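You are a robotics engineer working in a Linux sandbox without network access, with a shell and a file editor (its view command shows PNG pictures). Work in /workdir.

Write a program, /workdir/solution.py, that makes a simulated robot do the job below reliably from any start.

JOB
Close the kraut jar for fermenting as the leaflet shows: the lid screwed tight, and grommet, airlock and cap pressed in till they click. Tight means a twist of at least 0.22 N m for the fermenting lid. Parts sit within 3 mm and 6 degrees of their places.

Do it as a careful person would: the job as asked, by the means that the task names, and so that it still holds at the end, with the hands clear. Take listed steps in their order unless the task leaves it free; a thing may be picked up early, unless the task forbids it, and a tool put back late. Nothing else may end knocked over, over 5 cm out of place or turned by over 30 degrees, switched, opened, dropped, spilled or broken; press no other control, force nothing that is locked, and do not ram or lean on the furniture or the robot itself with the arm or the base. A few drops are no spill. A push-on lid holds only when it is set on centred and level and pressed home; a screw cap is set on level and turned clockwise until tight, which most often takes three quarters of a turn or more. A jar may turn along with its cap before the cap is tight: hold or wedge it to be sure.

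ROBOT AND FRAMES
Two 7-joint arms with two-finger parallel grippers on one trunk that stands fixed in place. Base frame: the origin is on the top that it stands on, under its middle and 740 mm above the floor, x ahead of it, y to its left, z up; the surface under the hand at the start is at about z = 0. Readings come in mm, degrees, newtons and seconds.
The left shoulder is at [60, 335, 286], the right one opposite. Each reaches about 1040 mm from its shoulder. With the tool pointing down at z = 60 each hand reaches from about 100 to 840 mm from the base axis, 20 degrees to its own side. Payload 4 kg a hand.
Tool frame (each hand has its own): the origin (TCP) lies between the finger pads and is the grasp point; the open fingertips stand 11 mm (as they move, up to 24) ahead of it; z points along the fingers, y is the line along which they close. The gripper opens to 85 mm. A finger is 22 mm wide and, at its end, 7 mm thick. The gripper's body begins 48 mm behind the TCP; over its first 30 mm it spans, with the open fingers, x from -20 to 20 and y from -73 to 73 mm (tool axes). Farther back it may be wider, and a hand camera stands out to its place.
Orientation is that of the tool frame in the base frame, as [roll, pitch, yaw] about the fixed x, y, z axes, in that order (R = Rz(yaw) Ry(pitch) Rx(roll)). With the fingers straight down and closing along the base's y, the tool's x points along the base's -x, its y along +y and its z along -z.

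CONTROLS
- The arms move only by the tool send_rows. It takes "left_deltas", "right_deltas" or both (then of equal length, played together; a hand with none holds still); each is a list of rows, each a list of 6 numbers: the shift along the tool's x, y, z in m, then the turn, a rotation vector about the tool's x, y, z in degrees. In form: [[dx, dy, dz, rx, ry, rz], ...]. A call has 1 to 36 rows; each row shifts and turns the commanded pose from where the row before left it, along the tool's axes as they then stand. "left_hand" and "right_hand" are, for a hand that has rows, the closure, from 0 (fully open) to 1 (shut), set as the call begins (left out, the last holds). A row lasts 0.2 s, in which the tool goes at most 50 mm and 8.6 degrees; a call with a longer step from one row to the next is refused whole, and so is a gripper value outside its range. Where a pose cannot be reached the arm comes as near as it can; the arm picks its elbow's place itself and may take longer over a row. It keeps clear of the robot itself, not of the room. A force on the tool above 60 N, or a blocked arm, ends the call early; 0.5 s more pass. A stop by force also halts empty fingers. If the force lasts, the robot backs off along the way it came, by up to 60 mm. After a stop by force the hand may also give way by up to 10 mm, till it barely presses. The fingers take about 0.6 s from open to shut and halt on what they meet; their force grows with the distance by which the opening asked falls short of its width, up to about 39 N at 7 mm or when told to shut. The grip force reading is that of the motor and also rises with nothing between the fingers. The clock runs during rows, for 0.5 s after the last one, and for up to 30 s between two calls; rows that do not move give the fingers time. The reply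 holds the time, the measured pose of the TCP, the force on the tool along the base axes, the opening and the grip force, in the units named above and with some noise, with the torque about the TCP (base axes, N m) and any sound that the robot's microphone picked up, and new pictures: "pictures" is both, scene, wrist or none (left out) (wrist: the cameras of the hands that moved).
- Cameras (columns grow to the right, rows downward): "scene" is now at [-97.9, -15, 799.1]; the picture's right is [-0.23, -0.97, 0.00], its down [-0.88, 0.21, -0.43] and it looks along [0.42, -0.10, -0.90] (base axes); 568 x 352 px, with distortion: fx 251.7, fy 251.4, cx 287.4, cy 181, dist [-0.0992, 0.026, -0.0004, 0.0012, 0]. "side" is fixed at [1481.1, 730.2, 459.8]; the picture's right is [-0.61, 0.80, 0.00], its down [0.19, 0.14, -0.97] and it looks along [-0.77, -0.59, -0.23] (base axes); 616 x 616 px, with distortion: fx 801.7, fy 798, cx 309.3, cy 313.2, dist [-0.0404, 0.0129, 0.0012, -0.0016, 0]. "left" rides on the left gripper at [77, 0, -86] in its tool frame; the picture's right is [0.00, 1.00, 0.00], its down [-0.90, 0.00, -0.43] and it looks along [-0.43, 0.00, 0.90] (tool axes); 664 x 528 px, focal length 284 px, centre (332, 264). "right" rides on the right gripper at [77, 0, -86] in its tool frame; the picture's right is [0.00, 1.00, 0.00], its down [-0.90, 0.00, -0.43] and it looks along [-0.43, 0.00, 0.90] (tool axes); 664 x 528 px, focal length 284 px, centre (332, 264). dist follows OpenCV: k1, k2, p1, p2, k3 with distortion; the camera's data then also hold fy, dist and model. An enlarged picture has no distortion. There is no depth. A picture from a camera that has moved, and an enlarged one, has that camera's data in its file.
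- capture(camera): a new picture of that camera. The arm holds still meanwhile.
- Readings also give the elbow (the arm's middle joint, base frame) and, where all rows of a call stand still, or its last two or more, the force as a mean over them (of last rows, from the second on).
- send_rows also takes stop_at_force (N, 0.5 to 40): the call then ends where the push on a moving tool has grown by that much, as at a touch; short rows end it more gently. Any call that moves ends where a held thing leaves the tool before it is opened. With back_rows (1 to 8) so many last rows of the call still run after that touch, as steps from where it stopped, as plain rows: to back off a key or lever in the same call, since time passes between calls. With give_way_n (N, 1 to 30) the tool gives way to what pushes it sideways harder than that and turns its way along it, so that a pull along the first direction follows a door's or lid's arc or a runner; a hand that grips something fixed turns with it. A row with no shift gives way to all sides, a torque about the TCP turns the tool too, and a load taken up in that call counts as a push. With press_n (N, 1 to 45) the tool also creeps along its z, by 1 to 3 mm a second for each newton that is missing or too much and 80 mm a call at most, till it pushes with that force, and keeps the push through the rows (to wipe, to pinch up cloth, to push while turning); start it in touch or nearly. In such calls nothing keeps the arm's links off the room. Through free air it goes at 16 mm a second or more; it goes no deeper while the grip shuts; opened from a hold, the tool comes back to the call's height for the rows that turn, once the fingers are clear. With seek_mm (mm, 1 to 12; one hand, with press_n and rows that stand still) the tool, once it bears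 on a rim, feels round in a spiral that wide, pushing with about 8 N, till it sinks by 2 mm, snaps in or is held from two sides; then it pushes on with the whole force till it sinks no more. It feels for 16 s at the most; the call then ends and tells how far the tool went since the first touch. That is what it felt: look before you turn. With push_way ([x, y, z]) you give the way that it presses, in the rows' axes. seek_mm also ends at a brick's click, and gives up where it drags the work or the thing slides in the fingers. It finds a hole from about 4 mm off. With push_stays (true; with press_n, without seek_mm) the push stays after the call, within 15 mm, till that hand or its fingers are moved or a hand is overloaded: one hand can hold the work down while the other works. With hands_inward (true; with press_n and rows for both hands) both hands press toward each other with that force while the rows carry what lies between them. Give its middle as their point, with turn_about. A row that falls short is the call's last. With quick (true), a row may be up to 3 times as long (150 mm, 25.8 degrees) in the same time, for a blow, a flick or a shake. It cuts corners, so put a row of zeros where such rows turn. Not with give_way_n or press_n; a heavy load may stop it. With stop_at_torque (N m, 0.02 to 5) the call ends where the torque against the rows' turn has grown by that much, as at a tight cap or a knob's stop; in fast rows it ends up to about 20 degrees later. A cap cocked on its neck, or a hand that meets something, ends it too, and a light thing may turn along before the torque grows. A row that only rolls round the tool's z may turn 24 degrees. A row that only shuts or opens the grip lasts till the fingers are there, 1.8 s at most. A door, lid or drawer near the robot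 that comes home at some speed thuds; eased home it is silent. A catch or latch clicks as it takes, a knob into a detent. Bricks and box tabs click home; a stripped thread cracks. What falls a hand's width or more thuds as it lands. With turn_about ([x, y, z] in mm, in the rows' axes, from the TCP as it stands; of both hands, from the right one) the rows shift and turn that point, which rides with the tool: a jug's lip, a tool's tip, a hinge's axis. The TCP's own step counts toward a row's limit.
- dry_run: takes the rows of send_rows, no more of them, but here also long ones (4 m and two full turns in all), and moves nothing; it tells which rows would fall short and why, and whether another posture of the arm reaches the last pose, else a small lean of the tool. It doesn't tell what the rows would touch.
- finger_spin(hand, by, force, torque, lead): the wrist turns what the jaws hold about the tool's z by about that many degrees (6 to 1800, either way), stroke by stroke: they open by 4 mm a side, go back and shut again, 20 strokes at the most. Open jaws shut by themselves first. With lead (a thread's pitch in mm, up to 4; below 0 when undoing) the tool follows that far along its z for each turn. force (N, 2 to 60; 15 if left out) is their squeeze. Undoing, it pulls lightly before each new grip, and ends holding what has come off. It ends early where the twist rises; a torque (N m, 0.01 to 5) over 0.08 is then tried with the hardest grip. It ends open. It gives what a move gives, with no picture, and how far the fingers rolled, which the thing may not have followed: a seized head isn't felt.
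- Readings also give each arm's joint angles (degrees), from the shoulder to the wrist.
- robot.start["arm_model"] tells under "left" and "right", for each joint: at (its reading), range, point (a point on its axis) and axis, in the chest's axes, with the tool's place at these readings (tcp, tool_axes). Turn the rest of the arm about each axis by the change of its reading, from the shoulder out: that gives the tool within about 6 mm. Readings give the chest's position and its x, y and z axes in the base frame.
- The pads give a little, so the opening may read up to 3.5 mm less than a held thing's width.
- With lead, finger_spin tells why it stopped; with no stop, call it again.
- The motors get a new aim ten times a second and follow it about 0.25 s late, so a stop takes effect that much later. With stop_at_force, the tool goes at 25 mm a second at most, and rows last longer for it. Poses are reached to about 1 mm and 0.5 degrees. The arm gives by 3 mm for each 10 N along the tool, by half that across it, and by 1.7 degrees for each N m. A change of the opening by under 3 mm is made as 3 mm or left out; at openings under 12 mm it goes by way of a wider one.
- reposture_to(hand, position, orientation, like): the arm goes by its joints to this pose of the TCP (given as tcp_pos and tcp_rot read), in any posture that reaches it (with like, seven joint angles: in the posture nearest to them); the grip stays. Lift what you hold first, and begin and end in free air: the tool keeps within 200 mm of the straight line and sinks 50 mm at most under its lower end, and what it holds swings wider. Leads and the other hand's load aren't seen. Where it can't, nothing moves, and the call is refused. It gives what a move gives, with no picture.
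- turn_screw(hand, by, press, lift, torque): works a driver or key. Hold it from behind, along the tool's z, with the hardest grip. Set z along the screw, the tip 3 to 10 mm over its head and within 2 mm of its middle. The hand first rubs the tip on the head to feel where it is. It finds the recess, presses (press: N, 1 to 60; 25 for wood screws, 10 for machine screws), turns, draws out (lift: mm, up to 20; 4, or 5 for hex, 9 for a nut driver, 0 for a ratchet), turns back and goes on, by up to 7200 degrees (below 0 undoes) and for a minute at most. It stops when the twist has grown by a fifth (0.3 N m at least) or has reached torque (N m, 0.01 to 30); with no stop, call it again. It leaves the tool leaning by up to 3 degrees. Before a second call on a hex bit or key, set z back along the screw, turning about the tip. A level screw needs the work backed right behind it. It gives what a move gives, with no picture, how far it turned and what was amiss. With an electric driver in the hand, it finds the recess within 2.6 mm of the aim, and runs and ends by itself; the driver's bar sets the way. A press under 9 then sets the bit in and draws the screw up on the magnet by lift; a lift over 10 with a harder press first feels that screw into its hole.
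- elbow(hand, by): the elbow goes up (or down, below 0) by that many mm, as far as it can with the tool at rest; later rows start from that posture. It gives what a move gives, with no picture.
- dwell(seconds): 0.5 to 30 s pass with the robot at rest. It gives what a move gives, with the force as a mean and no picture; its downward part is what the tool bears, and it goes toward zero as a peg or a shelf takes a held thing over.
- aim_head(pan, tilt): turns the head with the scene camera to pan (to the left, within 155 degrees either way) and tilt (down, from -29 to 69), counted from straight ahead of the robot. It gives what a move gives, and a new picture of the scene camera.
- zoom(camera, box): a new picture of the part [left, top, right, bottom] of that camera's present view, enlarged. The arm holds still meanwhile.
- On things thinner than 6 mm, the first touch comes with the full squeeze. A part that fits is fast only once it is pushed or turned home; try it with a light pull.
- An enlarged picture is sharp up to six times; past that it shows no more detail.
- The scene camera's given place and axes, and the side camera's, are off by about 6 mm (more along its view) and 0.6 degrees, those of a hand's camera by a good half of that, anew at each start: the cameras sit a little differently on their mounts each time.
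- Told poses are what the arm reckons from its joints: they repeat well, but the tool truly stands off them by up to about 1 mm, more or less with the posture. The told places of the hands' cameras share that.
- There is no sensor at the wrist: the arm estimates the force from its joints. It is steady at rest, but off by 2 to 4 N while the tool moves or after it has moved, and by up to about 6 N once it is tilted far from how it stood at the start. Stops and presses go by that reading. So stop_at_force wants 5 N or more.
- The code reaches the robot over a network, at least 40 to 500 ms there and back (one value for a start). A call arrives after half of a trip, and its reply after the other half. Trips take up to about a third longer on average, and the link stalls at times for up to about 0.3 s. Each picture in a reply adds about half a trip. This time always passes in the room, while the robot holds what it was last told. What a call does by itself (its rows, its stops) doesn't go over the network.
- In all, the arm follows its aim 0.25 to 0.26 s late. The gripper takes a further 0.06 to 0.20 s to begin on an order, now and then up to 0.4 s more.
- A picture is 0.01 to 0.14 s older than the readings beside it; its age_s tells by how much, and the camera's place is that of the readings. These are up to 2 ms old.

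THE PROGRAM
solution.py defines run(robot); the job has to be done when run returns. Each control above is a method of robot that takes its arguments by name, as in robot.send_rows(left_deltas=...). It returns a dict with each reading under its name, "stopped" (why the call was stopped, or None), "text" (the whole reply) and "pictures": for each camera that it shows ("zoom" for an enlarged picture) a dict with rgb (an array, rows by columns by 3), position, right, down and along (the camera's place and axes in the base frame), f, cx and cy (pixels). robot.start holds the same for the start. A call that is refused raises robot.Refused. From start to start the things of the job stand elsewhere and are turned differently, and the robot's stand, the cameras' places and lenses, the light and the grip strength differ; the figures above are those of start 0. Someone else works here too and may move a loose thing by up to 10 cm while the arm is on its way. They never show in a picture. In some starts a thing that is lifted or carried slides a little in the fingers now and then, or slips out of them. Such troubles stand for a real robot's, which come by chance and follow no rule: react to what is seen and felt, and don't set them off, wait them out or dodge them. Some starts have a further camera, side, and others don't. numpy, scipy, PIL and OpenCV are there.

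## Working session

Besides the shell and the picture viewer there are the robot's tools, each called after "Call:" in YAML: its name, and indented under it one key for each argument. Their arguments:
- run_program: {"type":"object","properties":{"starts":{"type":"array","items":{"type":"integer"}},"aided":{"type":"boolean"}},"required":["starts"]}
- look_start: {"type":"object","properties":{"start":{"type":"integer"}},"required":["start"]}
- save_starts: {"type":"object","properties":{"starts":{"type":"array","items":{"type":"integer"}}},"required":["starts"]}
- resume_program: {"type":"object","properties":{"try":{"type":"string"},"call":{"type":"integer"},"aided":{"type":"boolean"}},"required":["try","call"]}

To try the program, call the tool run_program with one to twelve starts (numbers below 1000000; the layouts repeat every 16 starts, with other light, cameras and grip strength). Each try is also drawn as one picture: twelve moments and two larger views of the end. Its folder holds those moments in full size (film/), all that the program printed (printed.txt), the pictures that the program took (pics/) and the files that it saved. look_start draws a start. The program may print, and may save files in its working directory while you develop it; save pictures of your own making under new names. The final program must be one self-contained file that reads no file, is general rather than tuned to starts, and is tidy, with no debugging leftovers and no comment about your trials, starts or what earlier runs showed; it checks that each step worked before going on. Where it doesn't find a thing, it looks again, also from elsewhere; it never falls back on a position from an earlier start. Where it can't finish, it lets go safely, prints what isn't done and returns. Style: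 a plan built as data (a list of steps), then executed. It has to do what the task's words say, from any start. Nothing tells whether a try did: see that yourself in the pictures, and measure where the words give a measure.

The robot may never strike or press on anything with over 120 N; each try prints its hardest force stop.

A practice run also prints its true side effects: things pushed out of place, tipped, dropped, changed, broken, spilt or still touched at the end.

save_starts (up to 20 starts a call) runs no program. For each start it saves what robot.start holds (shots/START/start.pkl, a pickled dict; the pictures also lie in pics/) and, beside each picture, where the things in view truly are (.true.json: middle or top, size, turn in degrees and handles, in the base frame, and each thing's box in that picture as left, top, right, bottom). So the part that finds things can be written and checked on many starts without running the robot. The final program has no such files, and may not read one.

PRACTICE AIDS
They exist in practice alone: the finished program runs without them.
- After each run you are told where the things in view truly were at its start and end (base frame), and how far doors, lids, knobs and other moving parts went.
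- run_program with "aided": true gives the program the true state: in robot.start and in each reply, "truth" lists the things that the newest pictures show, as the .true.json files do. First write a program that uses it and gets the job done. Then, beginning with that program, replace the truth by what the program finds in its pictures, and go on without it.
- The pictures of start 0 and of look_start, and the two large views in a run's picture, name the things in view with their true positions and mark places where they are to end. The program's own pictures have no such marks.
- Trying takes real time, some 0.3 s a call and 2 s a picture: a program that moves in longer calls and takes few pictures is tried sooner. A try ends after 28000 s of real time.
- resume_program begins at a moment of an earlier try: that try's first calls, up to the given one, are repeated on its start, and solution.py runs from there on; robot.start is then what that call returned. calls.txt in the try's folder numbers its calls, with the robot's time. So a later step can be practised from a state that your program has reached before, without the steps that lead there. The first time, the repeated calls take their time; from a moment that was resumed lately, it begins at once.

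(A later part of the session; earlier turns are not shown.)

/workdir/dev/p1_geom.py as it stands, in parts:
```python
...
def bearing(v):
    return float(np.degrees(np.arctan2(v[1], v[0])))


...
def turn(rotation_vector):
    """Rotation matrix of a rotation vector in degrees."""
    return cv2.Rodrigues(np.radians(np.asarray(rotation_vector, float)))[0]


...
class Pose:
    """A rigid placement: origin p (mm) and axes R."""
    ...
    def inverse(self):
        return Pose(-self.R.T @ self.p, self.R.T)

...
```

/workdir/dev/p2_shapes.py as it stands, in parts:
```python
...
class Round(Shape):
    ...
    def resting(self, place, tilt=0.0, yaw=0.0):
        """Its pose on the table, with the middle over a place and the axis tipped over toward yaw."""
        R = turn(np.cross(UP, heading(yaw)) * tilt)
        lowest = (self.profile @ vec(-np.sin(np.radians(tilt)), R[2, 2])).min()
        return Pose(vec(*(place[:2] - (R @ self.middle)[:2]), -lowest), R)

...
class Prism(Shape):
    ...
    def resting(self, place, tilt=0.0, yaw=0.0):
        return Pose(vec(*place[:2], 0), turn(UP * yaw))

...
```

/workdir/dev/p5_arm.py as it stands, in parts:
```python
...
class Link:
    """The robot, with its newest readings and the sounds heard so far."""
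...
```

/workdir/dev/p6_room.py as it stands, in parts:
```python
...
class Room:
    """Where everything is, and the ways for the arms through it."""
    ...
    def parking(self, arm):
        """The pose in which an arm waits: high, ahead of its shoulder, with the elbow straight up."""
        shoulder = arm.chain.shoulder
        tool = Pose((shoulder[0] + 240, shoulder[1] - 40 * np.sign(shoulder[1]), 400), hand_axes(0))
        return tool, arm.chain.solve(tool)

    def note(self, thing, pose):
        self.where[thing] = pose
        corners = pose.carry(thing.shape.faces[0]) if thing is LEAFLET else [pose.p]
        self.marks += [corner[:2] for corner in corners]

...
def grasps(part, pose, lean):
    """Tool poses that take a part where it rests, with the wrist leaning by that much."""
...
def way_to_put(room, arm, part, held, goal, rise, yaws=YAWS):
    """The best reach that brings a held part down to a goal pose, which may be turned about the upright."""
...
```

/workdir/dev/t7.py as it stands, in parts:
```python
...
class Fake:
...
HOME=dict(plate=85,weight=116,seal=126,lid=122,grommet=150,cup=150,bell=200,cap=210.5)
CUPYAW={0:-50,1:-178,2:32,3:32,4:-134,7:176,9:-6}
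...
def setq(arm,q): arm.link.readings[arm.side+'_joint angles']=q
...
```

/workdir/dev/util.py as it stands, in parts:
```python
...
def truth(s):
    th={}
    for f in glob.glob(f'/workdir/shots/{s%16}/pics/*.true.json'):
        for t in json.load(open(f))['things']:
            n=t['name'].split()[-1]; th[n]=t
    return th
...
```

```bash
cd /workdir/dev; cat hdr.py t7.py t6.py util.py; cat draw.py mont.py; ls ../runs ../shots
```

```text
exec('\n'.join(open(f'/workdir/dev/{f}.py').read() for f in 'p0_head p1_geom p2_shapes p2b_parts p3_view p4_find p5_arm p6_room draw mont util'.split()))
SHAPES={t.name:t.shape for t in ON_TABLE+(JAR,)}
exec(open('/workdir/dev/hdr.py').read())
class Fake:
    def __init__(s,n): s.start=pickle.load(open(f'/workdir/shots/{n}/start.pkl','rb'))
HOME=dict(plate=85,weight=116,seal=126,lid=122,grommet=150,cup=150,bell=200,cap=210.5)
CUPYAW={0:-50,1:-178,2:32,3:32,4:-134,7:176,9:-6}
rng=np.random.default_rng(0)
def setq(arm,q): arm.link.readings[arm.side+'_joint angles']=q
for s in map(int,sys.argv[1:]):
    link=Link(Fake(s)); arms=[Arm(link,h) for h in('right','left')]; room=Room(arms); T=truth(s)
    for th in ON_TABLE+(JAR,):
        t=T[th.name]; room.note(th,th.shape.resting(np.array(t['centre']),th.tilts[0],CUPYAW.get(s,rng.uniform(0,360)) if th is CUP else t['yaw']))
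    if 'leaflet' in T: t=T['leaflet']; room.note(LEAFLET,Pose([*t['centre'][:2],0],turn([0,0,t['yaw']]))@Pose((0,-95,0)))
    out=[]
    for a in arms:
        q=room.parking(a)[1]; out.append('%s start %s'%(a.side,np.round(room.leeway(a,np.linspace(a.posture,q,12),hand_cloud(85),room.solids(a))))); setq(a,q)
    print('==',s,*out)
    J=room.where[JAR].p
    for th in (PLATE,WEIGHT,SEAL,LID,GROMMET,CUP,BELL,CAP):
        t0=time.time(); pose=room.where[th]; W=ways_to_take(room,th,(0,) if th is not CUP else (0,20,-20,40,-40)); note=''; best=None
        if th is CUP: W=[w for w in W if (w.tool.inverse()@pose).z[2]<.1]
        for w in W[:1 if th is not CUP else 9]:
            held=w.tool.inverse()@pose; p=way_to_put(room,w.arm,th,held,Pose(J+UP*HOME[th.name]),60)
            if p and (best is None or w.cost+p.cost<best[0].cost+best[1].cost): best=(w,p,held)
        if best is None:
            note='RELOC'; W=ways_to_take(room,th,(0,-15,15,-30,30,-45,45,-60))
            if not W: print('  ',th.name,'NO WAY'); continue
            w=W[0]; held=w.tool.inverse()@pose; pl=free_places(room,w.arm,th)[0]; note+=str(pl); best=(w,way_to_put(room,w.arm,th,held,th.shape.resting(pl,th.tilts[0]),80),held)
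        w,p,held=best; a=w.arm; t1=time.time()
        r1=room.route(a,w.posture,hand_cloud(opening_for(th))); setq(a,w.posture); del room.where[th]
        r2=p and room.route(a,p.posture,hand_cloud(th.grip.width,th,held)); 
        if p: setq(a,p.posture)
        room.where[th]=Pose(J+UP*dict(HOME,weight=89,bell=185)[th.name]); room.stack.append(th)
        r3=room.route(a,room.parking(a)[1],hand_cloud(85)); setq(a,room.parking(a)[1])
        if w.cost>22 or not p or p.cost>15 or note or th is CUP or not(r1 and r2 and r3): print('   %-8s %-5s take %.0f lean %.0f put %s'%(th.name,a.side,w.cost,angle_between(-UP,w.tool.z),p and '%.0f'%p.cost),'hops',[r and len(r) for r in(r1,r2,r3)],'%.1f+%.1fs'%(t1-t0,time.time()-t1),note,p.posture.round() if p and th is CUP else '')
exec(open('/workdir/dev/hdr.py').read())
for s in map(int,sys.argv[1:]):
    L,M=load(s); T=truth(s); t0=time.time()
    head=[l['v'] for l in L if l['name']=='scene']; wide=[l['v'] for l in L if l['name']=='wide']
    J=jar_place(head); J2=jar_place(wide); print(s,'jar',J-T['jar']['centre'],J2-T['jar']['centre'])
    lf=find_leaflet(head+wide[:4]+wide[7:11],J2); t=T['leaflet']; P=Pose([*t['centre'][:2],0],turn([0,0,t['yaw']]))
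    print('  leaflet',None if lf is None else (P.local(lf.p),wrap(bearing(lf.R[:,0])-t['yaw'])),'%.1fs'%(time.time()-t0))
    ign={id(v):cv2.dilate(v.cover(LEAFLET.shape,lf).astype(np.uint8),np.ones((5,5)))>0 for v in wide}
    groups=[]
    for th in ON_TABLE:
        t0=time.time(); F=[x for v in wide for x in sightings(v,th,th.tilts[:1],ign[id(v)])]; g=agreed(F,th.shape)
        mid=np.median([x.pose.carry(th.shape.middle) for x in g],0) if g else 0
        print('  %-8s n %2d of %2d'%(th.name,len(g),len(F)),'err',mid-np.array(T[th.name]['centre']),'scores',np.percentile([x.score for x in g] or [0],[0,50,100]),'false',np.sort([x.score for x in F if np.linalg.norm(x.pose.carry(th.shape.middle)-mid)>22])[::-1][:4],'%.1fs'%(time.time()-t0), [round(bearing(x.pose.z)) for x in g] if th is CUP else '')
        if th.tilts[0]==0: groups.append((th.shape,g))
    for h in('left','right'):
        t0=time.time(); n=calibrate(M[h],groups); z=[l['v'] for l in L if l['name'].endswith('kraut jar') and l['hand']==h]
        p=fit_jar(z,J2); print('  ',h,n,M[h].error,'jar',p.p[:2]-T['jar']['centre'][:2],round(wrap(4*(bearing(p.R[:,0])-T['jar']['yaw']))/4,1),[round(edge_support(v,JAR.shape,p),2) for v in z],'%.1fs'%(time.time()-t0))
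import pickle,sys,json,glob,time
np.set_printoptions(precision=2,suppress=True,linewidth=170)
KEY={'plate':'plate','weight':'weight','seal':'seal','lid':'lid','grommet':'grommet','cup':'cup','bell':'bell','cap':'cap','block':'block','jar':'jar','leaflet':'leaflet'}
def truth(s):
    th={}
    for f in glob.glob(f'/workdir/shots/{s%16}/pics/*.true.json'):
        for t in json.load(open(f))['things']:
            n=t['name'].split()[-1]; th[n]=t
    return th
def true_pose(n,t):
    c=np.array(t['centre'],float)
    if t['tilt']>45:
        ax=heading(t['yaw']-90); return Pose(vec(c[0],c[1],19.4)-35*ax,turn_onto(UP,ax))
    return Pose([c[0],c[1],0],turn([0,0,t['yaw']]))
def load(s):
    L=pickle.load(open(f'/workdir/dev/wide{s}.pkl','rb')); M={h:Mount() for h in('left','right','scene')}
    for l in L:
        l['v']=View(l['pic'],M[l['hand']],Pose(*l['pose']) if l['pose'] else None,l['gap'])
    return L,M
def overlay(view, items, screens=(), s=1):
    im=cv2.resize((255*(view.rgb/255.)**.8).astype(np.uint8),None,fx=s,fy=s,interpolation=cv2.INTER_CUBIC)
    for shape,pose in items:
        pts,px,n=visible_edges(view,shape,pose,screens)
        for p in px: cv2.circle(im,tuple(np.round(((p+.5)*s-.5)*8).astype(int)),8,(0,255,255),-1,cv2.LINE_AA,3)
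    return im
import cv2,numpy as np
def mont(ims,path,cols=3,w=560,names=None):
    h=int(w*528/664); out=[]
    for k,i in enumerate(ims):
        s=min(w/i.shape[1],h/i.shape[0]); j=cv2.resize(np.ascontiguousarray(i),None,fx=s,fy=s,interpolation=cv2.INTER_AREA); c=np.zeros((h,w,3),np.uint8); c[:j.shape[0],:j.shape[1]]=j[:h,:w]
        if names: cv2.putText(c,str(names[k]),(4,16),0,.5,(0,255,255),1)
        out.append(c)
    while len(out)%cols: out.append(np.zeros_like(out[0]))
    cv2.imwrite(path,np.vstack([np.hstack(out[r:r+cols]) for r in range(0,len(out),cols)])[...,::-1])
../runs:
002_start0
003_start0
004_start0
005_start0
006_start0
006_start1
006_start18
006_start20
006_start35
006_start9
007_start7
008_start7
009_start7
010_start7
011_start7
012_start7
013_start7

../shots:
0
1
10
11
12
13
14
15
2
3
4
5
6
7
8
9
```

```bash
cd /workdir/dev; cat base.py e4h.py e4.py e5.py | cut -c1-260; cat show.py; python -c "
exec(open('/workdir/dev/hdr.py').read())
for s in range(16):
    T=truth(s); print(s,' '.join('%s(%d,%d)'%(k[:4],*T[k]['centre'][:2]) for k in 'jar plate weight seal lid grommet cup bell cap block leaflet'.split() if k in T))
"
```

```text
import numpy as np, pickle
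from scipy.spatial.transform import Rotation as Rot
from PIL import Image
np.set_printoptions(precision=2, suppress=True, linewidth=170)
def down(yaw, tilt=0):
    # yaw: direction of tool x (camera side); tilt>0: fingers lean toward tool x
    a=np.radians(yaw); x=np.array([np.cos(a),np.sin(a),0]); z=np.array([0,0,-1.]); y=np.cross(z,x)
    return np.c_[x,y,z]@Rot.from_euler('y',tilt,degrees=True).as_matrix()
class B:
    def __init__(s,robot):
        s.robot=robot; s.r=dict(robot.start); s.log=[]
    def upd(s,r):
        s.r.update(r); return r
    def pose(s,h):
        return np.array(s.r[h+'_tcp_pos'],float), Rot.from_euler('xyz',s.r[h+'_tcp_rot'],degrees=True).as_matrix()
    def rows(s,h,p,R=None,step=40,astep=8):
        p0,R0=s.pose(h); R=R0 if R is None else R
        rv=Rot.from_matrix(R0.T@R).as_rotvec(); d=np.array(p)-p0
        n=int(max(1,np.ceil(np.linalg.norm(d)/step),np.ceil(np.degrees(np.linalg.norm(rv))/astep)))
        return [list((R0@Rot.from_rotvec(rv*i/n).as_matrix()).T@d/n/1000)+list(np.degrees(rv)/n) for i in range(n)]
    def move(s,h,p,R=None,step=40,grip=None,say=True,**k):
        rows=s.rows(h,p,R,step)
        if grip is not None: k[h+'_hand']=grip
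        for i in range(0,len(rows),36):
            r=s.upd(s.robot.send_rows(**{h+'_deltas':rows[i:i+36]},**k))
        if say: s.say(h,'move '+str(np.round(p,1)))
        return r
    def grip(s,h,c):
        r=s.upd(s.robot.send_rows(**{h+'_deltas':[[0]*6]*1,h+'_hand':c})); s.say(h,'grip %.2f'%c); return r
    def say(s,h,t=''):
        r=s.r; print(t,'t',r['t'],r[h+'_tcp_pos'],r[h+'_tcp_rot'],'F',r[h+'_wrist_force'],'T',r[h+'_ft_torque'],'gap',r[h+'_finger_gap'],r[h+'_grip_force'],'q',r[h+'_joint angles'],'el',r[h+'_elbow'],r['stopped'] or '')
    def keep(s,name,h,p):
        s.log.append(dict(name=name,pic=p,hand=h,pose=s.pose(h) if h in('left','right') else None,q=s.r.get(h+'_joint angles'),gap=s.r.get(h+'_finger_gap')))
        pickle.dump(s.log,open('log.pkl','wb')); return p
    def cap(s,h,name):
        return s.keep(name,h,s.robot.capture(camera=h)['pictures'][h])
    def zoomat(s,h,P,rad,name):
        p,R=s.pose(h); c=p+R@[77,0,-86]
        M=R@np.array([[0,1,0],[-.903,0,-.43],[-.43,0,.903]]).T
        v=M.T@(np.array(P)-c); u=284*v[:2]/v[2]+[332,264]; w=max(55,284*rad/v[2]); hh=w*528/664
        box=[int(max(0,u[0]-w)),int(max(0,u[1]-hh)),int(min(664,u[0]+w)),int(min(528,u[1]+hh))]
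        return s.keep(name,h,s.robot.zoom(camera=h,box=box)['pictures']['zoom'])
def rz(a): c,s=np.cos(a),np.sin(a); return np.array([[c,-s,0],[s,c,0],[0,0,1.]])
def ry(a): c,s=np.cos(a),np.sin(a); return np.array([[c,0,s],[0,1.,0],[-s,0,c]])
class Kin:
    def __init__(s,m,chest):
        s.at=np.array(m['at']); s.pt=np.array(m['point'])+chest; s.ax=np.array(m['axis']); s.ax/=np.linalg.norm(s.ax,axis=1)[:,None]
        s.tcp=np.array(m['tcp'])+chest; s.R=np.array(m['tool_axes']).T; s.rng=np.array(m['range'])
        pts,R,ax=s.fk(np.zeros(7),True)
        s.sg=np.sign([ax[i][1 if i%2 else 2] for i in range(7)]); s.R0=R; s.S=pts[1]*1; s.S[:2]=pts[0][:2]
        s.L=np.diff(pts[[1,3,5,7],2])
    def fk(s,q,axes=False):
        R=np.eye(3); t=np.zeros(3); pts=[]; ax=[]
        for i in range(7):
            pts.append(R@s.pt[i]+t); ax.append(R@s.ax[i])
            Q=Rot.from_rotvec(s.ax[i]*np.radians(q[i]-s.at[i])).as_matrix()
            t=t+R@(s.pt[i]-Q@s.pt[i]); R=R@Q
        pts.append(R@s.tcp+t)
        return (np.array(pts),R@s.R,ax) if axes else (np.array(pts),R@s.R)
    def ik(s,p,R,d=0):
        w=np.array(p)-R[:,2]*s.L[2]-s.S; a=np.arctan2(w[1],w[0])+np.radians(d)
        A=w[0]*np.cos(a)+w[1]*np.sin(a); C=(w@w+s.L[0]**2-s.L[1]**2)/(2*s.L[0])/np.hypot(A,w[2])
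        if abs(C)>1: return None
        q2=np.arctan2(A,w[2])-np.arccos(C); M=rz(a)@ry(q2); v=M.T@w-[0,0,s.L[0]]
        q3=np.arctan2(v[1],v[0]); q4=np.arctan2(np.hypot(v[0],v[1]),v[2]); N=(M@rz(q3)@ry(q4)).T@R@s.R0.T
        e=Rot.from_matrix(N).as_euler('ZYZ')
        return np.degrees([a,q2,q3,q4,*e])*s.sg
def rep(b,h,p,R,d=0,say=True):
    k=Kin(b.robot.start['arm_model'][h],np.array([0,0,285.8])); q=k.ik(p,R,d)
    t0=b.r['t']
    try:
        r=b.upd(b.robot.reposture_to(hand=h,position=[float(x) for x in p],orientation=[float(x) for x in Rot.from_matrix(R).as_euler('xyz',degrees=True)],like=[float(x) for x in q]))
        if say: b.say(h,f'rep {np.round(p)} like {q.round()} dt {r["t"]-t0:.1f}')
        return r
    except b.robot.Refused as e: print('refused',p,q,e)
def tip(g): return np.sqrt(57.5**2-(g/2-5)**2)-32.6
def clo(g): return float(np.clip(1-g/85,0,1))
def brg(h,P): return np.degrees(np.arctan2(P[1]-(330 if h=='left' else -330),P[0]-60))
def extra(r):
    ls=[l for l in r['text'].split('\n') if not any(l.startswith(k) for k in('t:','left_','right_','chest','head','left joints','right joints'))]
    if ls: print('   >>',ls)
def pick(b,h,P,w,ztip,yaw,op=None,g=1.0,hov=190):
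    R=down(yaw); z=ztip+tip(w)
    rep(b,h,[P[0],P[1],hov],R,say=False)
    b.move(h,[P[0],P[1],z+30],R,grip=clo(op or min(85,w+20)),say=False); b.move(h,[P[0],P[1],z],R,step=10)
    b.grip(h,g); b.move(h,[P[0],P[1],hov],R)
    return z
def press(b,h,fs,**k):
    for f in fs:
        r=b.upd(b.robot.send_rows(**{h+'_deltas':[[0]*6]*5},press_n=f,**k)); print('  press',f,r[h+'_tcp_pos'],r[h+'_mean force'],r[h+'_finger_gap']); extra(r)
def tip(g): return np.sqrt(57.5**2-(g/2-5)**2)-32.6
def clo(g): return float(np.clip(1-g/85,0,1))
def brg(h,P): return np.degrees(np.arctan2(P[1]-(330 if h=='left' else -330),P[0]-60))
def extra(r):
    ls=[l for l in r['text'].split('\n') if not any(l.startswith(k) for k in('t:','left_','right_','chest','head'))]
    if ls: print('   >>',ls)
def pick(b,h,P,w,ztip,yaw,op=None,g=1.0):
    R=down(yaw); z=ztip+tip(w)
    rep(b,h,[P[0],P[1],190],R,say=False)
    b.move(h,[P[0],P[1],z+30],R,grip=clo(op or min(85,w+20)),say=False); b.move(h,[P[0],P[1],z],R,step=10)
    b.grip(h,g); b.move(h,[P[0],P[1],230],R)
    return z
def run(robot):
    b=B(robot)
    T={t['name'].split()[-1]:np.array(t['centre']) for t in robot.start['truth']}
    print({t['name']:(t['centre'],t['yaw']) for t in robot.start['truth']})
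    J=T['jar']
    ready={'left':[300,290,400],'right':[300,-290,400]}
    for h in ('right','left'): rep(b,h,ready[h],down(0),say=False)
    h='left'; R=down(0)
    z=pick(b,h,T['plate'],12,24,0); b.cap(h,'plate held')
    rep(b,h,[J[0],J[1],230],R); b.cap(h,'plate over')
    b.move(h,[J[0],J[1],z+95],R,step=20)
    extra(b.move(h,[J[0],J[1],z+75],R,step=2,stop_at_force=6)); b.cap(h,'plate in')
    b.grip(h,clo(26)); b.move(h,[J[0],J[1],230],R); b.zoomat(h,[J[0],J[1],110],60,'plate done')
    z=pick(b,h,T['weight'],42,16,0); b.cap(h,'weight held')
    rep(b,h,[J[0],J[1],230],R); b.cap(h,'weight over')
    b.move(h,[J[0],J[1],z+135],R,step=20)
    extra(b.move(h,[J[0],J[1],z+114],R,step=2,stop_at_force=6)); b.cap(h,'weight in')
    extra(b.grip(h,clo(50))); extra(b.move(h,[J[0],J[1],230],R)); b.zoomat(h,[J[0],J[1],110],60,'weight done')
    rep(b,h,ready[h],R,say=False)
    h='right'
    off=np.array([0,36.75,0])
    z=pick(b,h,T['seal']+off,8.5,4,0,op=30); b.cap(h,'seal held')
    Q=J+off
    rep(b,h,[Q[0],Q[1],230],R); b.cap(h,'seal over')
    b.move(h,[Q[0],Q[1],z+142],R,step=20); b.cap(h,'seal near')
    extra(b.move(h,[Q[0],Q[1],z+122],R,step=2,stop_at_force=6)); b.cap(h,'seal in')
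    extra(b.grip(h,clo(24))); extra(b.move(h,[Q[0],Q[1],260],R)); b.zoomat(h,[J[0],J[1],130],60,'seal done')
def run(robot):
    b=B(robot); h='right'; R=down(0); J=np.array([438,-10.3,0])
    def go(name,rows,**k):
        r=b.upd(robot.send_rows(right_deltas=rows,**k)); print(name,r['t'],r['right_tcp_pos'],r['right_wrist_force'],r.get('right_mean force'),r['right_finger_gap']); extra(r)
    Z=[0]*6
    go('press',[Z]*10,press_n=36)
    go('still',[Z]*3)
    go('still',[Z]*3)
    go('open',[Z],right_hand=clo(45))
    go('still',[Z]*3)
    go('up5',[[0,0,-.005,0,0,0]])
    go('still',[Z]*3)
    go('up20',[[0,0,-.02,0,0,0]])
    go('shut',[Z],right_hand=1)
    go('touch',[[0,0,.002,0,0,0]]*20,stop_at_force=6)
    go('press',[Z]*10,press_n=20)
    go('press',[Z]*10,press_n=30)
    go('press',[Z]*10,press_n=40)
    go('up20',[[0,0,-.02,0,0,0]])
    go('up20',[[0,0,-.02,0,0,0]])
import pickle,sys
exec(open('/workdir/dev/mont.py').read())
L=pickle.load(open(sys.argv[1],'rb')); a=int(sys.argv[2]) if len(sys.argv)>2 else 0; b=int(sys.argv[3]) if len(sys.argv)>3 else 99
L=L[a:b]; mont([l['pic']['rgb'] for l in L],'/tmp/m.png',4,440,[l['name'] for l in L])
0 jar(388,-60) plat(653,164) weig(666,-51) seal(470,-209) lid(547,-61) grom(29,-151) cup(479,106) bell(284,-23) cap(180,49) bloc(228,-110) leaf(576,-380)
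1 jar(388,-60) plat(340,56) weig(661,-137) seal(500,-100) lid(543,99) grom(190,-6) cup(256,-43) bell(422,-159) cap(110,119) bloc(228,-110) leaf(646,-382)
2 jar(404,-107) plat(156,-2) weig(255,-212) seal(392,104) lid(167,173) grom(614,-91) cup(662,-370) bell(363,-13) cap(516,-11) bloc(553,-185) leaf(447,310)
3 jar(334,-37) plat(224,75) weig(133,-157) seal(411,117) lid(192,248) grom(239,-115) cup(492,-292) bell(239,-255) cap(687,-162) bloc(482,-115) leaf(432,339)
4 jar(438,-60) plat(537,110) weig(622,31) seal(630,-179) lid(802,-106) grom(320,-18) cup(384,-180) bell(426,138) cap(151,-4) bloc(278,-110) leaf(660,-374)
5 jar(438,-10) plat(316,97) weig(493,101) seal(599,67) lid(450,-139) grom(180,-247) cup(194,-179) bell(412,110) cap(151,-39) bloc(263,-88) leaf(641,-329)
6 jar(438,-10) plat(438,-156) weig(564,8) seal(428,220) lid(799,-47) grom(128,123) cup(203,-110) bell(119,7) cap(199,14) bloc(278,-60) leaf(731,-267)
7 jar(438,-10) plat(478,188) weig(448,100) seal(556,-165) lid(698,-13) grom(360,-213) cup(163,-17) bell(412,-116) cap(353,133) bloc(278,-60) leaf(627,-342)
8 jar(388,-60) plat(463,46) weig(512,-49) seal(656,103) lid(738,-147) grom(227,30) cup(400,151) bell(483,-127) cap(125,-40) bloc(228,-110) leaf(630,-360)
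9 jar(438,-10) plat(632,79) weig(712,-92) seal(604,-54) lid(840,-4) grom(519,-78) cup(221,39) bell(238,-182) cap(219,-250) bloc(278,-60) leaf(636,-306)
10 jar(438,-10) plat(719,41) weig(455,199) seal(383,-188) lid(607,-126) grom(272,116) cup(362,154) bell(175,-31) cap(190,-145) bloc(278,-60)
11 jar(438,-10) plat(695,-134) weig(689,34) seal(481,-123) lid(747,169) grom(383,204) cup(180,-26) bell(596,96) cap(314,-146) bloc(278,-60) leaf(676,-335)
12 jar(438,-10) plat(495,187) weig(678,12) seal(454,-146) lid(705,-109) grom(548,109) cup(574,41) bell(246,190) cap(331,75) bloc(278,-60) leaf(740,-297)
13 jar(438,-10) plat(666,54) weig(503,92) seal(576,-128) lid(737,-148) grom(404,-137) cup(304,40) bell(216,-130) cap(244,175) bloc(278,-60) leaf(661,-338)
14 jar(388,-60) plat(620,-36) weig(304,61) seal(565,182) lid(787,-192) grom(367,-142) cup(458,74) bell(198,-37) cap(91,-73) bloc(228,-110) leaf(550,-376)
15 jar(388,-60) plat(274,81) weig(460,66) seal(568,-48) lid(639,99) grom(279,-287) cup(182,11) bell(344,27) cap(349,-214) bloc(228,-110) leaf(704,-371)
```

View /workdir/start0/pics/000_side.png

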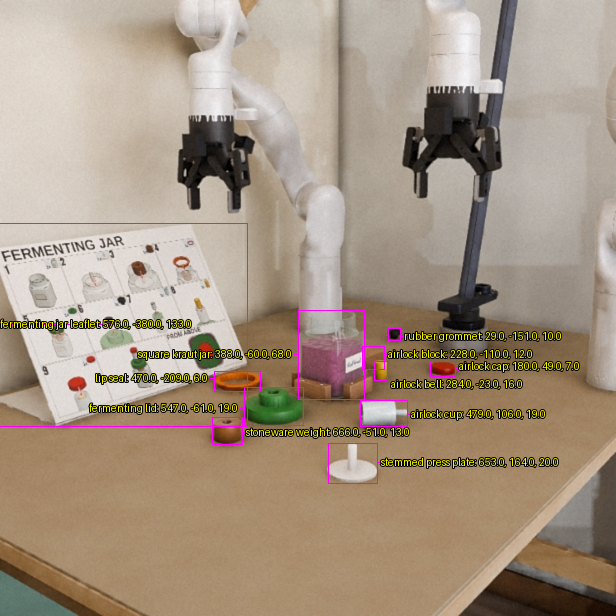

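```bash
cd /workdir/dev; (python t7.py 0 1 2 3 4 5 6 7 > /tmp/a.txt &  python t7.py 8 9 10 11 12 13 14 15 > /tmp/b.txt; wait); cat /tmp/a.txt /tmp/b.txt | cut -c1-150
```

```text
== 0 right start [  1. 310. 129.] left start [126. 350. 129.]
   cup      left  take 3 lean 0 put 13 hops [1, None, None] 1.8+6.8s  [ 88.  51.   0. 107. -98. -93.  22.]
   bell     right take 33 lean 0 put 0 hops [2, 2, 1] 1.6+0.5s  
== 1 right start [123. 357. 129.] left start [129. 371. 147.]
   cup NO WAY
   bell     right take 16 lean 15 put 1 hops [1, 2, 2] 6.3+0.9s RELOC[325. 125.   0.] 
== 2 right start [116. 287. 129.] left start [124. 344. 129.]
   weight   right take 9 lean 45 put 11 hops [1, 2, 1] 5.3+0.6s RELOC[225.   0.   0.] 
   cup      right take 14 lean 0 put 13 hops [1, 2, 2] 0.4+1.2s  [ 81.  48.  -0. 120.  72.  94.  11.]
   bell     right take 15 lean 45 put 1 hops [2, 1, 2] 7.6+0.9s RELOC[350.  75.   0.] 
== 3 right start [120. 280. 129.] left start [109. 276. 129.]
   lid      left  take 8 lean 45 put 0 hops [1, 1, 1] 3.8+0.1s RELOC[200. 125.   0.] 
   cup      right take 8 lean 20 put 14 hops [1, 2, 3] 1.1+2.6s  [  5.  37.  -0. 107. 123. -89. -31.]
   bell     right take 8 lean 45 put 19 hops [1, 3, 2] 4.7+1.4s RELOC[175.  50.   0.] 
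== 4 right start [ 10. 267. 129.] left start [127. 342. 143.]
   lid      right take 7 lean 30 put 2 hops [1, 2, 1] 1.0+0.3s RELOC[275. 125.   0.] 
   cup      right take 23 lean 0 put 14 hops [1, 3, 2] 0.4+1.5s  [  77.   51.   -0.  109. -105.  -96.   20.]
== 5 right start [ 44. 272. 129.] left start [123. 358. 149.]
   weight   left  take 23 lean 0 put 0 hops [1, 2, 1] 1.0+0.2s  
   grommet  left  take 18 lean 15 put 3 hops [3, 1, 1] 4.8+0.9s RELOC[275.  75.   0.] 
   cup      right take 28 lean 40 put 13 hops [2, 3, 1] 0.7+2.1s  [ 11.  35.   0.  87. -48.  82. -55.]
== 6 right start [ 37. 324. 129.] left start [129. 356. 129.]
   lid      right take 7 lean 30 put 2 hops [2, 2, 1] 1.2+0.9s RELOC[275. 150.   0.] 
   cup      left  take 5 lean 0 put 12 hops [1, None, 2] 0.8+5.2s  [ 81.  49.   0. 117. -89. -90.  14.]
== 7 right start [ 85. 342. 129.] left start [129. 350. 129.]
   weight   right take 27 lean 0 put 0 hops [2, 2, 1] 1.3+0.4s  
   lid      right take 29 lean 0 put 0 hops [1, 1, 1] 0.3+0.1s  
   cup      left  take 16 lean 0 put 12 hops [1, 2, 2] 0.8+0.4s  [ 81.  49.   0. 115.  88.  91.  16.]
   bell     left  take 29 lean 0 put 0 hops [2, 2, 1] 1.3+0.8s  
== 8 right start [ 97. 280. 129.] left start [122. 302. 173.]
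   cup      left  take 4 lean 0 put 12 hops [1, 2, 2] 1.8+0.4s  [ 89.  50.   0. 113.  87.  91.  17.]
   bell     left  take 24 lean 0 put 0 hops [1, 2, 1] 1.3+0.2s  
   cap      left  take 30 lean 0 put 0 hops [1, 2, 1] 1.6+0.3s  
== 9 right start [ 34. 316. 129.] left start [109. 308. 246.]
   lid      right take 8 lean 30 put 0 hops [2, 1, 1] 1.0+0.2s RELOC[200. 200.   0.] 
   grommet  right take 27 lean 15 put 2 hops [1, 2, 1] 5.1+0.5s RELOC[300. 150.   0.] 
   cup      right take 14 lean 0 put 13 hops [1, 1, 2] 1.8+0.4s  [  80.   51.    0.  108. -100.  -94.   21.]
   bell     left  take 5 lean 15 put 3 hops [2, 2, 1] 4.8+0.5s RELOC[375. 175.   0.] 
   cap      left  take 9 lean 30 put 6 hops [2, 2, 1] 4.7+0.6s RELOC[375. 175.   0.] 
== 10 right start [129. 357. 129.] left start [125. 351. 129.]
   plate    right take 6 lean 15 put 0 hops [1, 3, 2] 1.9+1.7s RELOC[150. 175.   0.] 
   cup      left  take 5 lean 0 put 12 hops [1, 2, 2] 1.8+1.2s  [ 81.  50.   0. 111. -95. -92.  19.]
== 11 right start [ 64. 284. 129.] left start [122. 316. 129.]
   cup      left  take 5 lean 0 put 12 hops [1, 2, 2] 1.8+0.6s  [ 81.  48.   0. 120. -87. -89.  12.]
== 12 right start [ 63. 284. 129.] left start [123. 312. 129.]
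   cup      right take 10 lean 40 put 15 hops [1, 2, 1] 1.8+0.2s  [ 11.  32.  -0.  92. -50.  77. 124.]
   bell     right take 5 lean 15 put 2 hops [2, 1, 1] 4.6+0.3s RELOC[175.  50.   0.] 
== 13 right start [ 91. 342. 129.] left start [124. 314. 141.]
   weight   left  take 24 lean 0 put 0 hops [1, 2, 1] 1.0+0.3s  
   cup      right take 24 lean 0 put 12 hops [2, 2, 2] 0.5+0.7s  [ 80.  50.  -0. 113.  84.  92.  17.]
   cap      right take 5 lean 15 put 0 hops [2, 1, 2] 4.8+0.4s RELOC[250. 100.   0.] 
== 14 right start [ 65. 339. 129.] left start [129. 369. 129.]
   lid      right take 7 lean 15 put 0 hops [1, 1, 2] 1.2+0.2s RELOC[275. 150.   0.] 
   grommet  right take 45 lean 30 put 2 hops [1, 2, 1] 4.9+0.6s RELOC[325. 125.   0.] 
   cup      right take 12 lean 0 put 13 hops [1, 2, 2] 0.6+0.9s  [ 86.  49.   0. 118.  73.  94.  13.]
   cap      left  take 14 lean 15 put 0 hops [None, None, 1] 6.0+3.7s RELOC[375. 125.   0.] 
== 15 right start [118. 278. 129.] left start [126. 306. 130.]
   grommet  right take 6 lean 30 put 1 hops [1, 2, 1] 4.8+0.6s RELOC[275. 125.   0.] 
   cup      left  take 6 lean 0 put 12 hops [1, None, None] 1.2+6.2s  [ 89.  51.   0. 109. -96. -92.  20.]
   bell     left  take 32 lean 15 put 0 hops [1, 2, 1] 7.2+0.2s RELOC[375. 125.   0.] 
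```

```bash
cd /workdir/dev; cat > t8.py <<'EOF'
exec(open('/workdir/dev/t7.py').read().split('for s in map')[0])
s=0
link=Link(Fake(s)); arms=[Arm(link,h) for h in('right','left')]; room=Room(arms); T=truth(s)
for th in (JAR,BLOCK,BELL,CAP,CUP):
    t=T[th.name]; room.note(th,th.shape.resting(np.array(t['centre']),th.tilts[0],CUPYAW.get(s,0) if th is CUP else t['yaw']))
t=T['leaflet']; room.note(LEAFLET,Pose([*t['centre'][:2],0],turn([0,0,t['yaw']]))@Pose((0,-95,0)))
room.marks+=[t['centre'][:2] for t in T.values()]
for a in arms: setq(a,room.parking(a)[1])
print(arms[0].chain.upper,arms[0].chain.fore,arms[0].chain.hand)
J=room.where[JAR].p
for th in (LID,GROMMET): room.where[th]=Pose(J+UP*HOME[th.name]); room.stack.append(th)
for lean in (0,20,-20,40,-40):
  for tool in grasps(CUP,room.where[CUP],lean):
    held=tool.inverse()@room.where[CUP]
    if held.z[2]>.1: continue
    for a in arms:
        o=[]
        for yaw in YAWS:
            p=way_to_put(room,a,CUP,held,Pose(J+UP*150),60,[yaw])
            if p: o.append('%d:%.0f'%(bearing(p.tool.z),p.cost))
        print(lean,held.z.round(2),a.side,*o)
for s in range(16): print(s,truth(s)['block']['yaw'],truth(s)['jar']['yaw'],truth(s)['cup'],end='\n')
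EOF
python t8.py | cut -c1-220
```

```text
420.7365349222695 314.41828596144387 309.5003397281714
0 [ 1.  0. -0.] right -49:23 -34:17 -20:13 130:27 -64:37
0 [ 1.  0. -0.] left -20:23 10:13 25:19 -154:42 -140:25 -125:20 -109:18 -95:18 -80:23
0 [-1.  0. -0.] right -49:23 -34:17 -20:13 130:26 -64:35
0 [-1.  0. -0.] left -20:23 10:13 25:18 -154:42 -140:25 -125:20 -109:18 -95:18 -80:23
20 [ 0.94  0.   -0.34] right -35:14 -20:14 -4:23 85:29 100:15 115:14 130:19 145:25 160:32
20 [ 0.94  0.   -0.34] left -20:24 -4:16 10:14 25:16 -155:40 -140:20 -125:15 -109:16 -95:17 -80:24
-20 [-0.94  0.   -0.34] right -35:14 -20:14 -4:23 85:29 100:14 115:14 130:19 145:25 160:31
-20 [-0.94  0.   -0.34] left -20:24 -4:16 10:14 25:15 -155:40 -140:20 -125:15 -109:16 -95:17 -80:24
40 [ 0.77  0.   -0.64] right -50:22 -35:15 -20:13 -4:19 9:26 70:25 85:19 100:13 114:15 130:15 145:19 160:25
40 [ 0.77  0.   -0.64] left -50:23 -35:22 -20:18 -4:14 9:15 25:17 -155:23 -140:15 -125:15 -109:15 -95:14 -80:18 -65:22
-40 [-0.77  0.   -0.64] right -49:20 -34:13 -19:13 -4:19 10:26 70:25 85:19 100:13 115:13 130:13 145:17 160:23
-40 [-0.77  0.   -0.64] left -49:31 -34:22 -19:18 -4:14 10:14 25:16 -154:21 -140:14 -125:13 -109:14 -95:14 -80:18 -64:22
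0 180.0 180.0 {'name': 'airlock cup', 'centre': [479.0, 106.0, 19.0], 'size': [39.0, 39.0, 70.0], 'yaw': 65.0, 'tilt': 90, 'foot_top_z': [0.0, 39.0], 'box': [260, 204, 303, 244]}
1 180.0 180.0 {'name': 'airlock cup', 'centre': [256.0, -43.0, 19.0], 'size': [39.0, 39.0, 70.0], 'yaw': -64.0, 'tilt': 90, 'foot_top_z': [0.0, 39.0], 'box': [199, 73, 235, 134]}
2 -45.0 -45.0 {'name': 'airlock cup', 'centre': [662.0, -370.0, 19.0], 'size': [39.0, 39.0, 70.0], 'yaw': 147.0, 'tilt': 90, 'foot_top_z': [0.0, 39.0], 'box': [18, 300, 66, 336]}
3 -45.0 -45.0 {'name': 'airlock cup', 'centre': [492.0, -292.0, 19.0], 'size': [39.0, 39.0, 70.0], 'yaw': 146.0, 'tilt': 90, 'foot_top_z': [0.0, 39.0], 'box': [0, 235, 27, 273]}
4 180.0 180.0 {'name': 'airlock cup', 'centre': [384.0, -180.0, 19.0], 'size': [39.0, 39.0, 70.0], 'yaw': -20.0, 'tilt': 90, 'foot_top_z': [0.0, 39.0], 'box': [127, 170, 181, 215]}
5 162.0 180.0 {'name': 'airlock cup', 'centre': [194.0, -179.0, 19.0], 'size': [39.0, 39.0, 70.0], 'yaw': 163.0, 'tilt': 90, 'foot_top_z': [-3.0, 42.0], 'box': [27, 0, 58, 8]}
6 180.0 180.0 {'name': 'airlock cup', 'centre': [203.0, -110.0, 19.0], 'size': [39.0, 39.0, 70.0], 'yaw': -168.0, 'tilt': 90, 'foot_top_z': [0.0, 39.0], 'box': [133, 43, 198, 88]}
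7 180.0 180.0 {'name': 'airlock cup', 'centre': [163.0, -17.0, 19.0], 'size': [39.0, 39.0, 70.0], 'yaw': -70.0, 'tilt': 90, 'foot_top_z': [0.0, 39.0]}
8 180.0 180.0 {'name': 'airlock cup', 'centre': [400.0, 151.0, 19.0], 'size': [39.0, 39.0, 70.0], 'yaw': -99.0, 'tilt': 90, 'foot_top_z': [0.0, 39.0], 'box': [263, 157, 308, 213]}
9 180.0 180.0 {'name': 'airlock cup', 'centre': [221.0, 39.0, 19.0], 'size': [39.0, 39.0, 70.0], 'yaw': 109.0, 'tilt': 90, 'foot_top_z': [0.0, 39.0]}
10 180.0 180.0 {'name': 'airlock cup', 'centre': [362.0, 154.0, 19.0], 'size': [39.0, 39.0, 70.0], 'yaw': -38.0, 'tilt': 90, 'foot_top_z': [0.0, 39.0], 'box': [302, 101, 344, 159]}
11 180.0 180.0 {'name': 'airlock cup', 'centre': [180.0, -26.0, 19.0], 'size': [39.0, 39.0, 70.0], 'yaw': 136.0, 'tilt': 90, 'foot_top_z': [0.0, 39.0]}
12 180.0 180.0 {'name': 'airlock cup', 'centre': [574.0, 41.0, 19.0], 'size': [39.0, 39.0, 70.0], 'yaw': 120.0, 'tilt': 90, 'foot_top_z': [0.0, 39.0], 'box': [245, 263, 276, 309]}
13 180.0 180.0 {'name': 'airlock cup', 'centre': [304.0, 40.0, 19.0], 'size': [39.0, 39.0, 70.0], 'yaw': -174.0, 'tilt': 90, 'foot_top_z': [0.0, 39.0], 'box': [194, 50, 262, 104]}
14 180.0 180.0 {'name': 'airlock cup', 'centre': [458.0, 74.0, 19.0], 'size': [39.0, 39.0, 70.0], 'yaw': 142.0, 'tilt': 90, 'foot_top_z': [0.0, 39.0], 'box': [279, 230, 313, 272]}
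15 180.0 180.0 {'name': 'airlock cup', 'centre': [182.0, 11.0, 19.0], 'size': [39.0, 39.0, 70.0], 'yaw': 163.0, 'tilt': 90, 'foot_top_z': [0.0, 39.0]}
```

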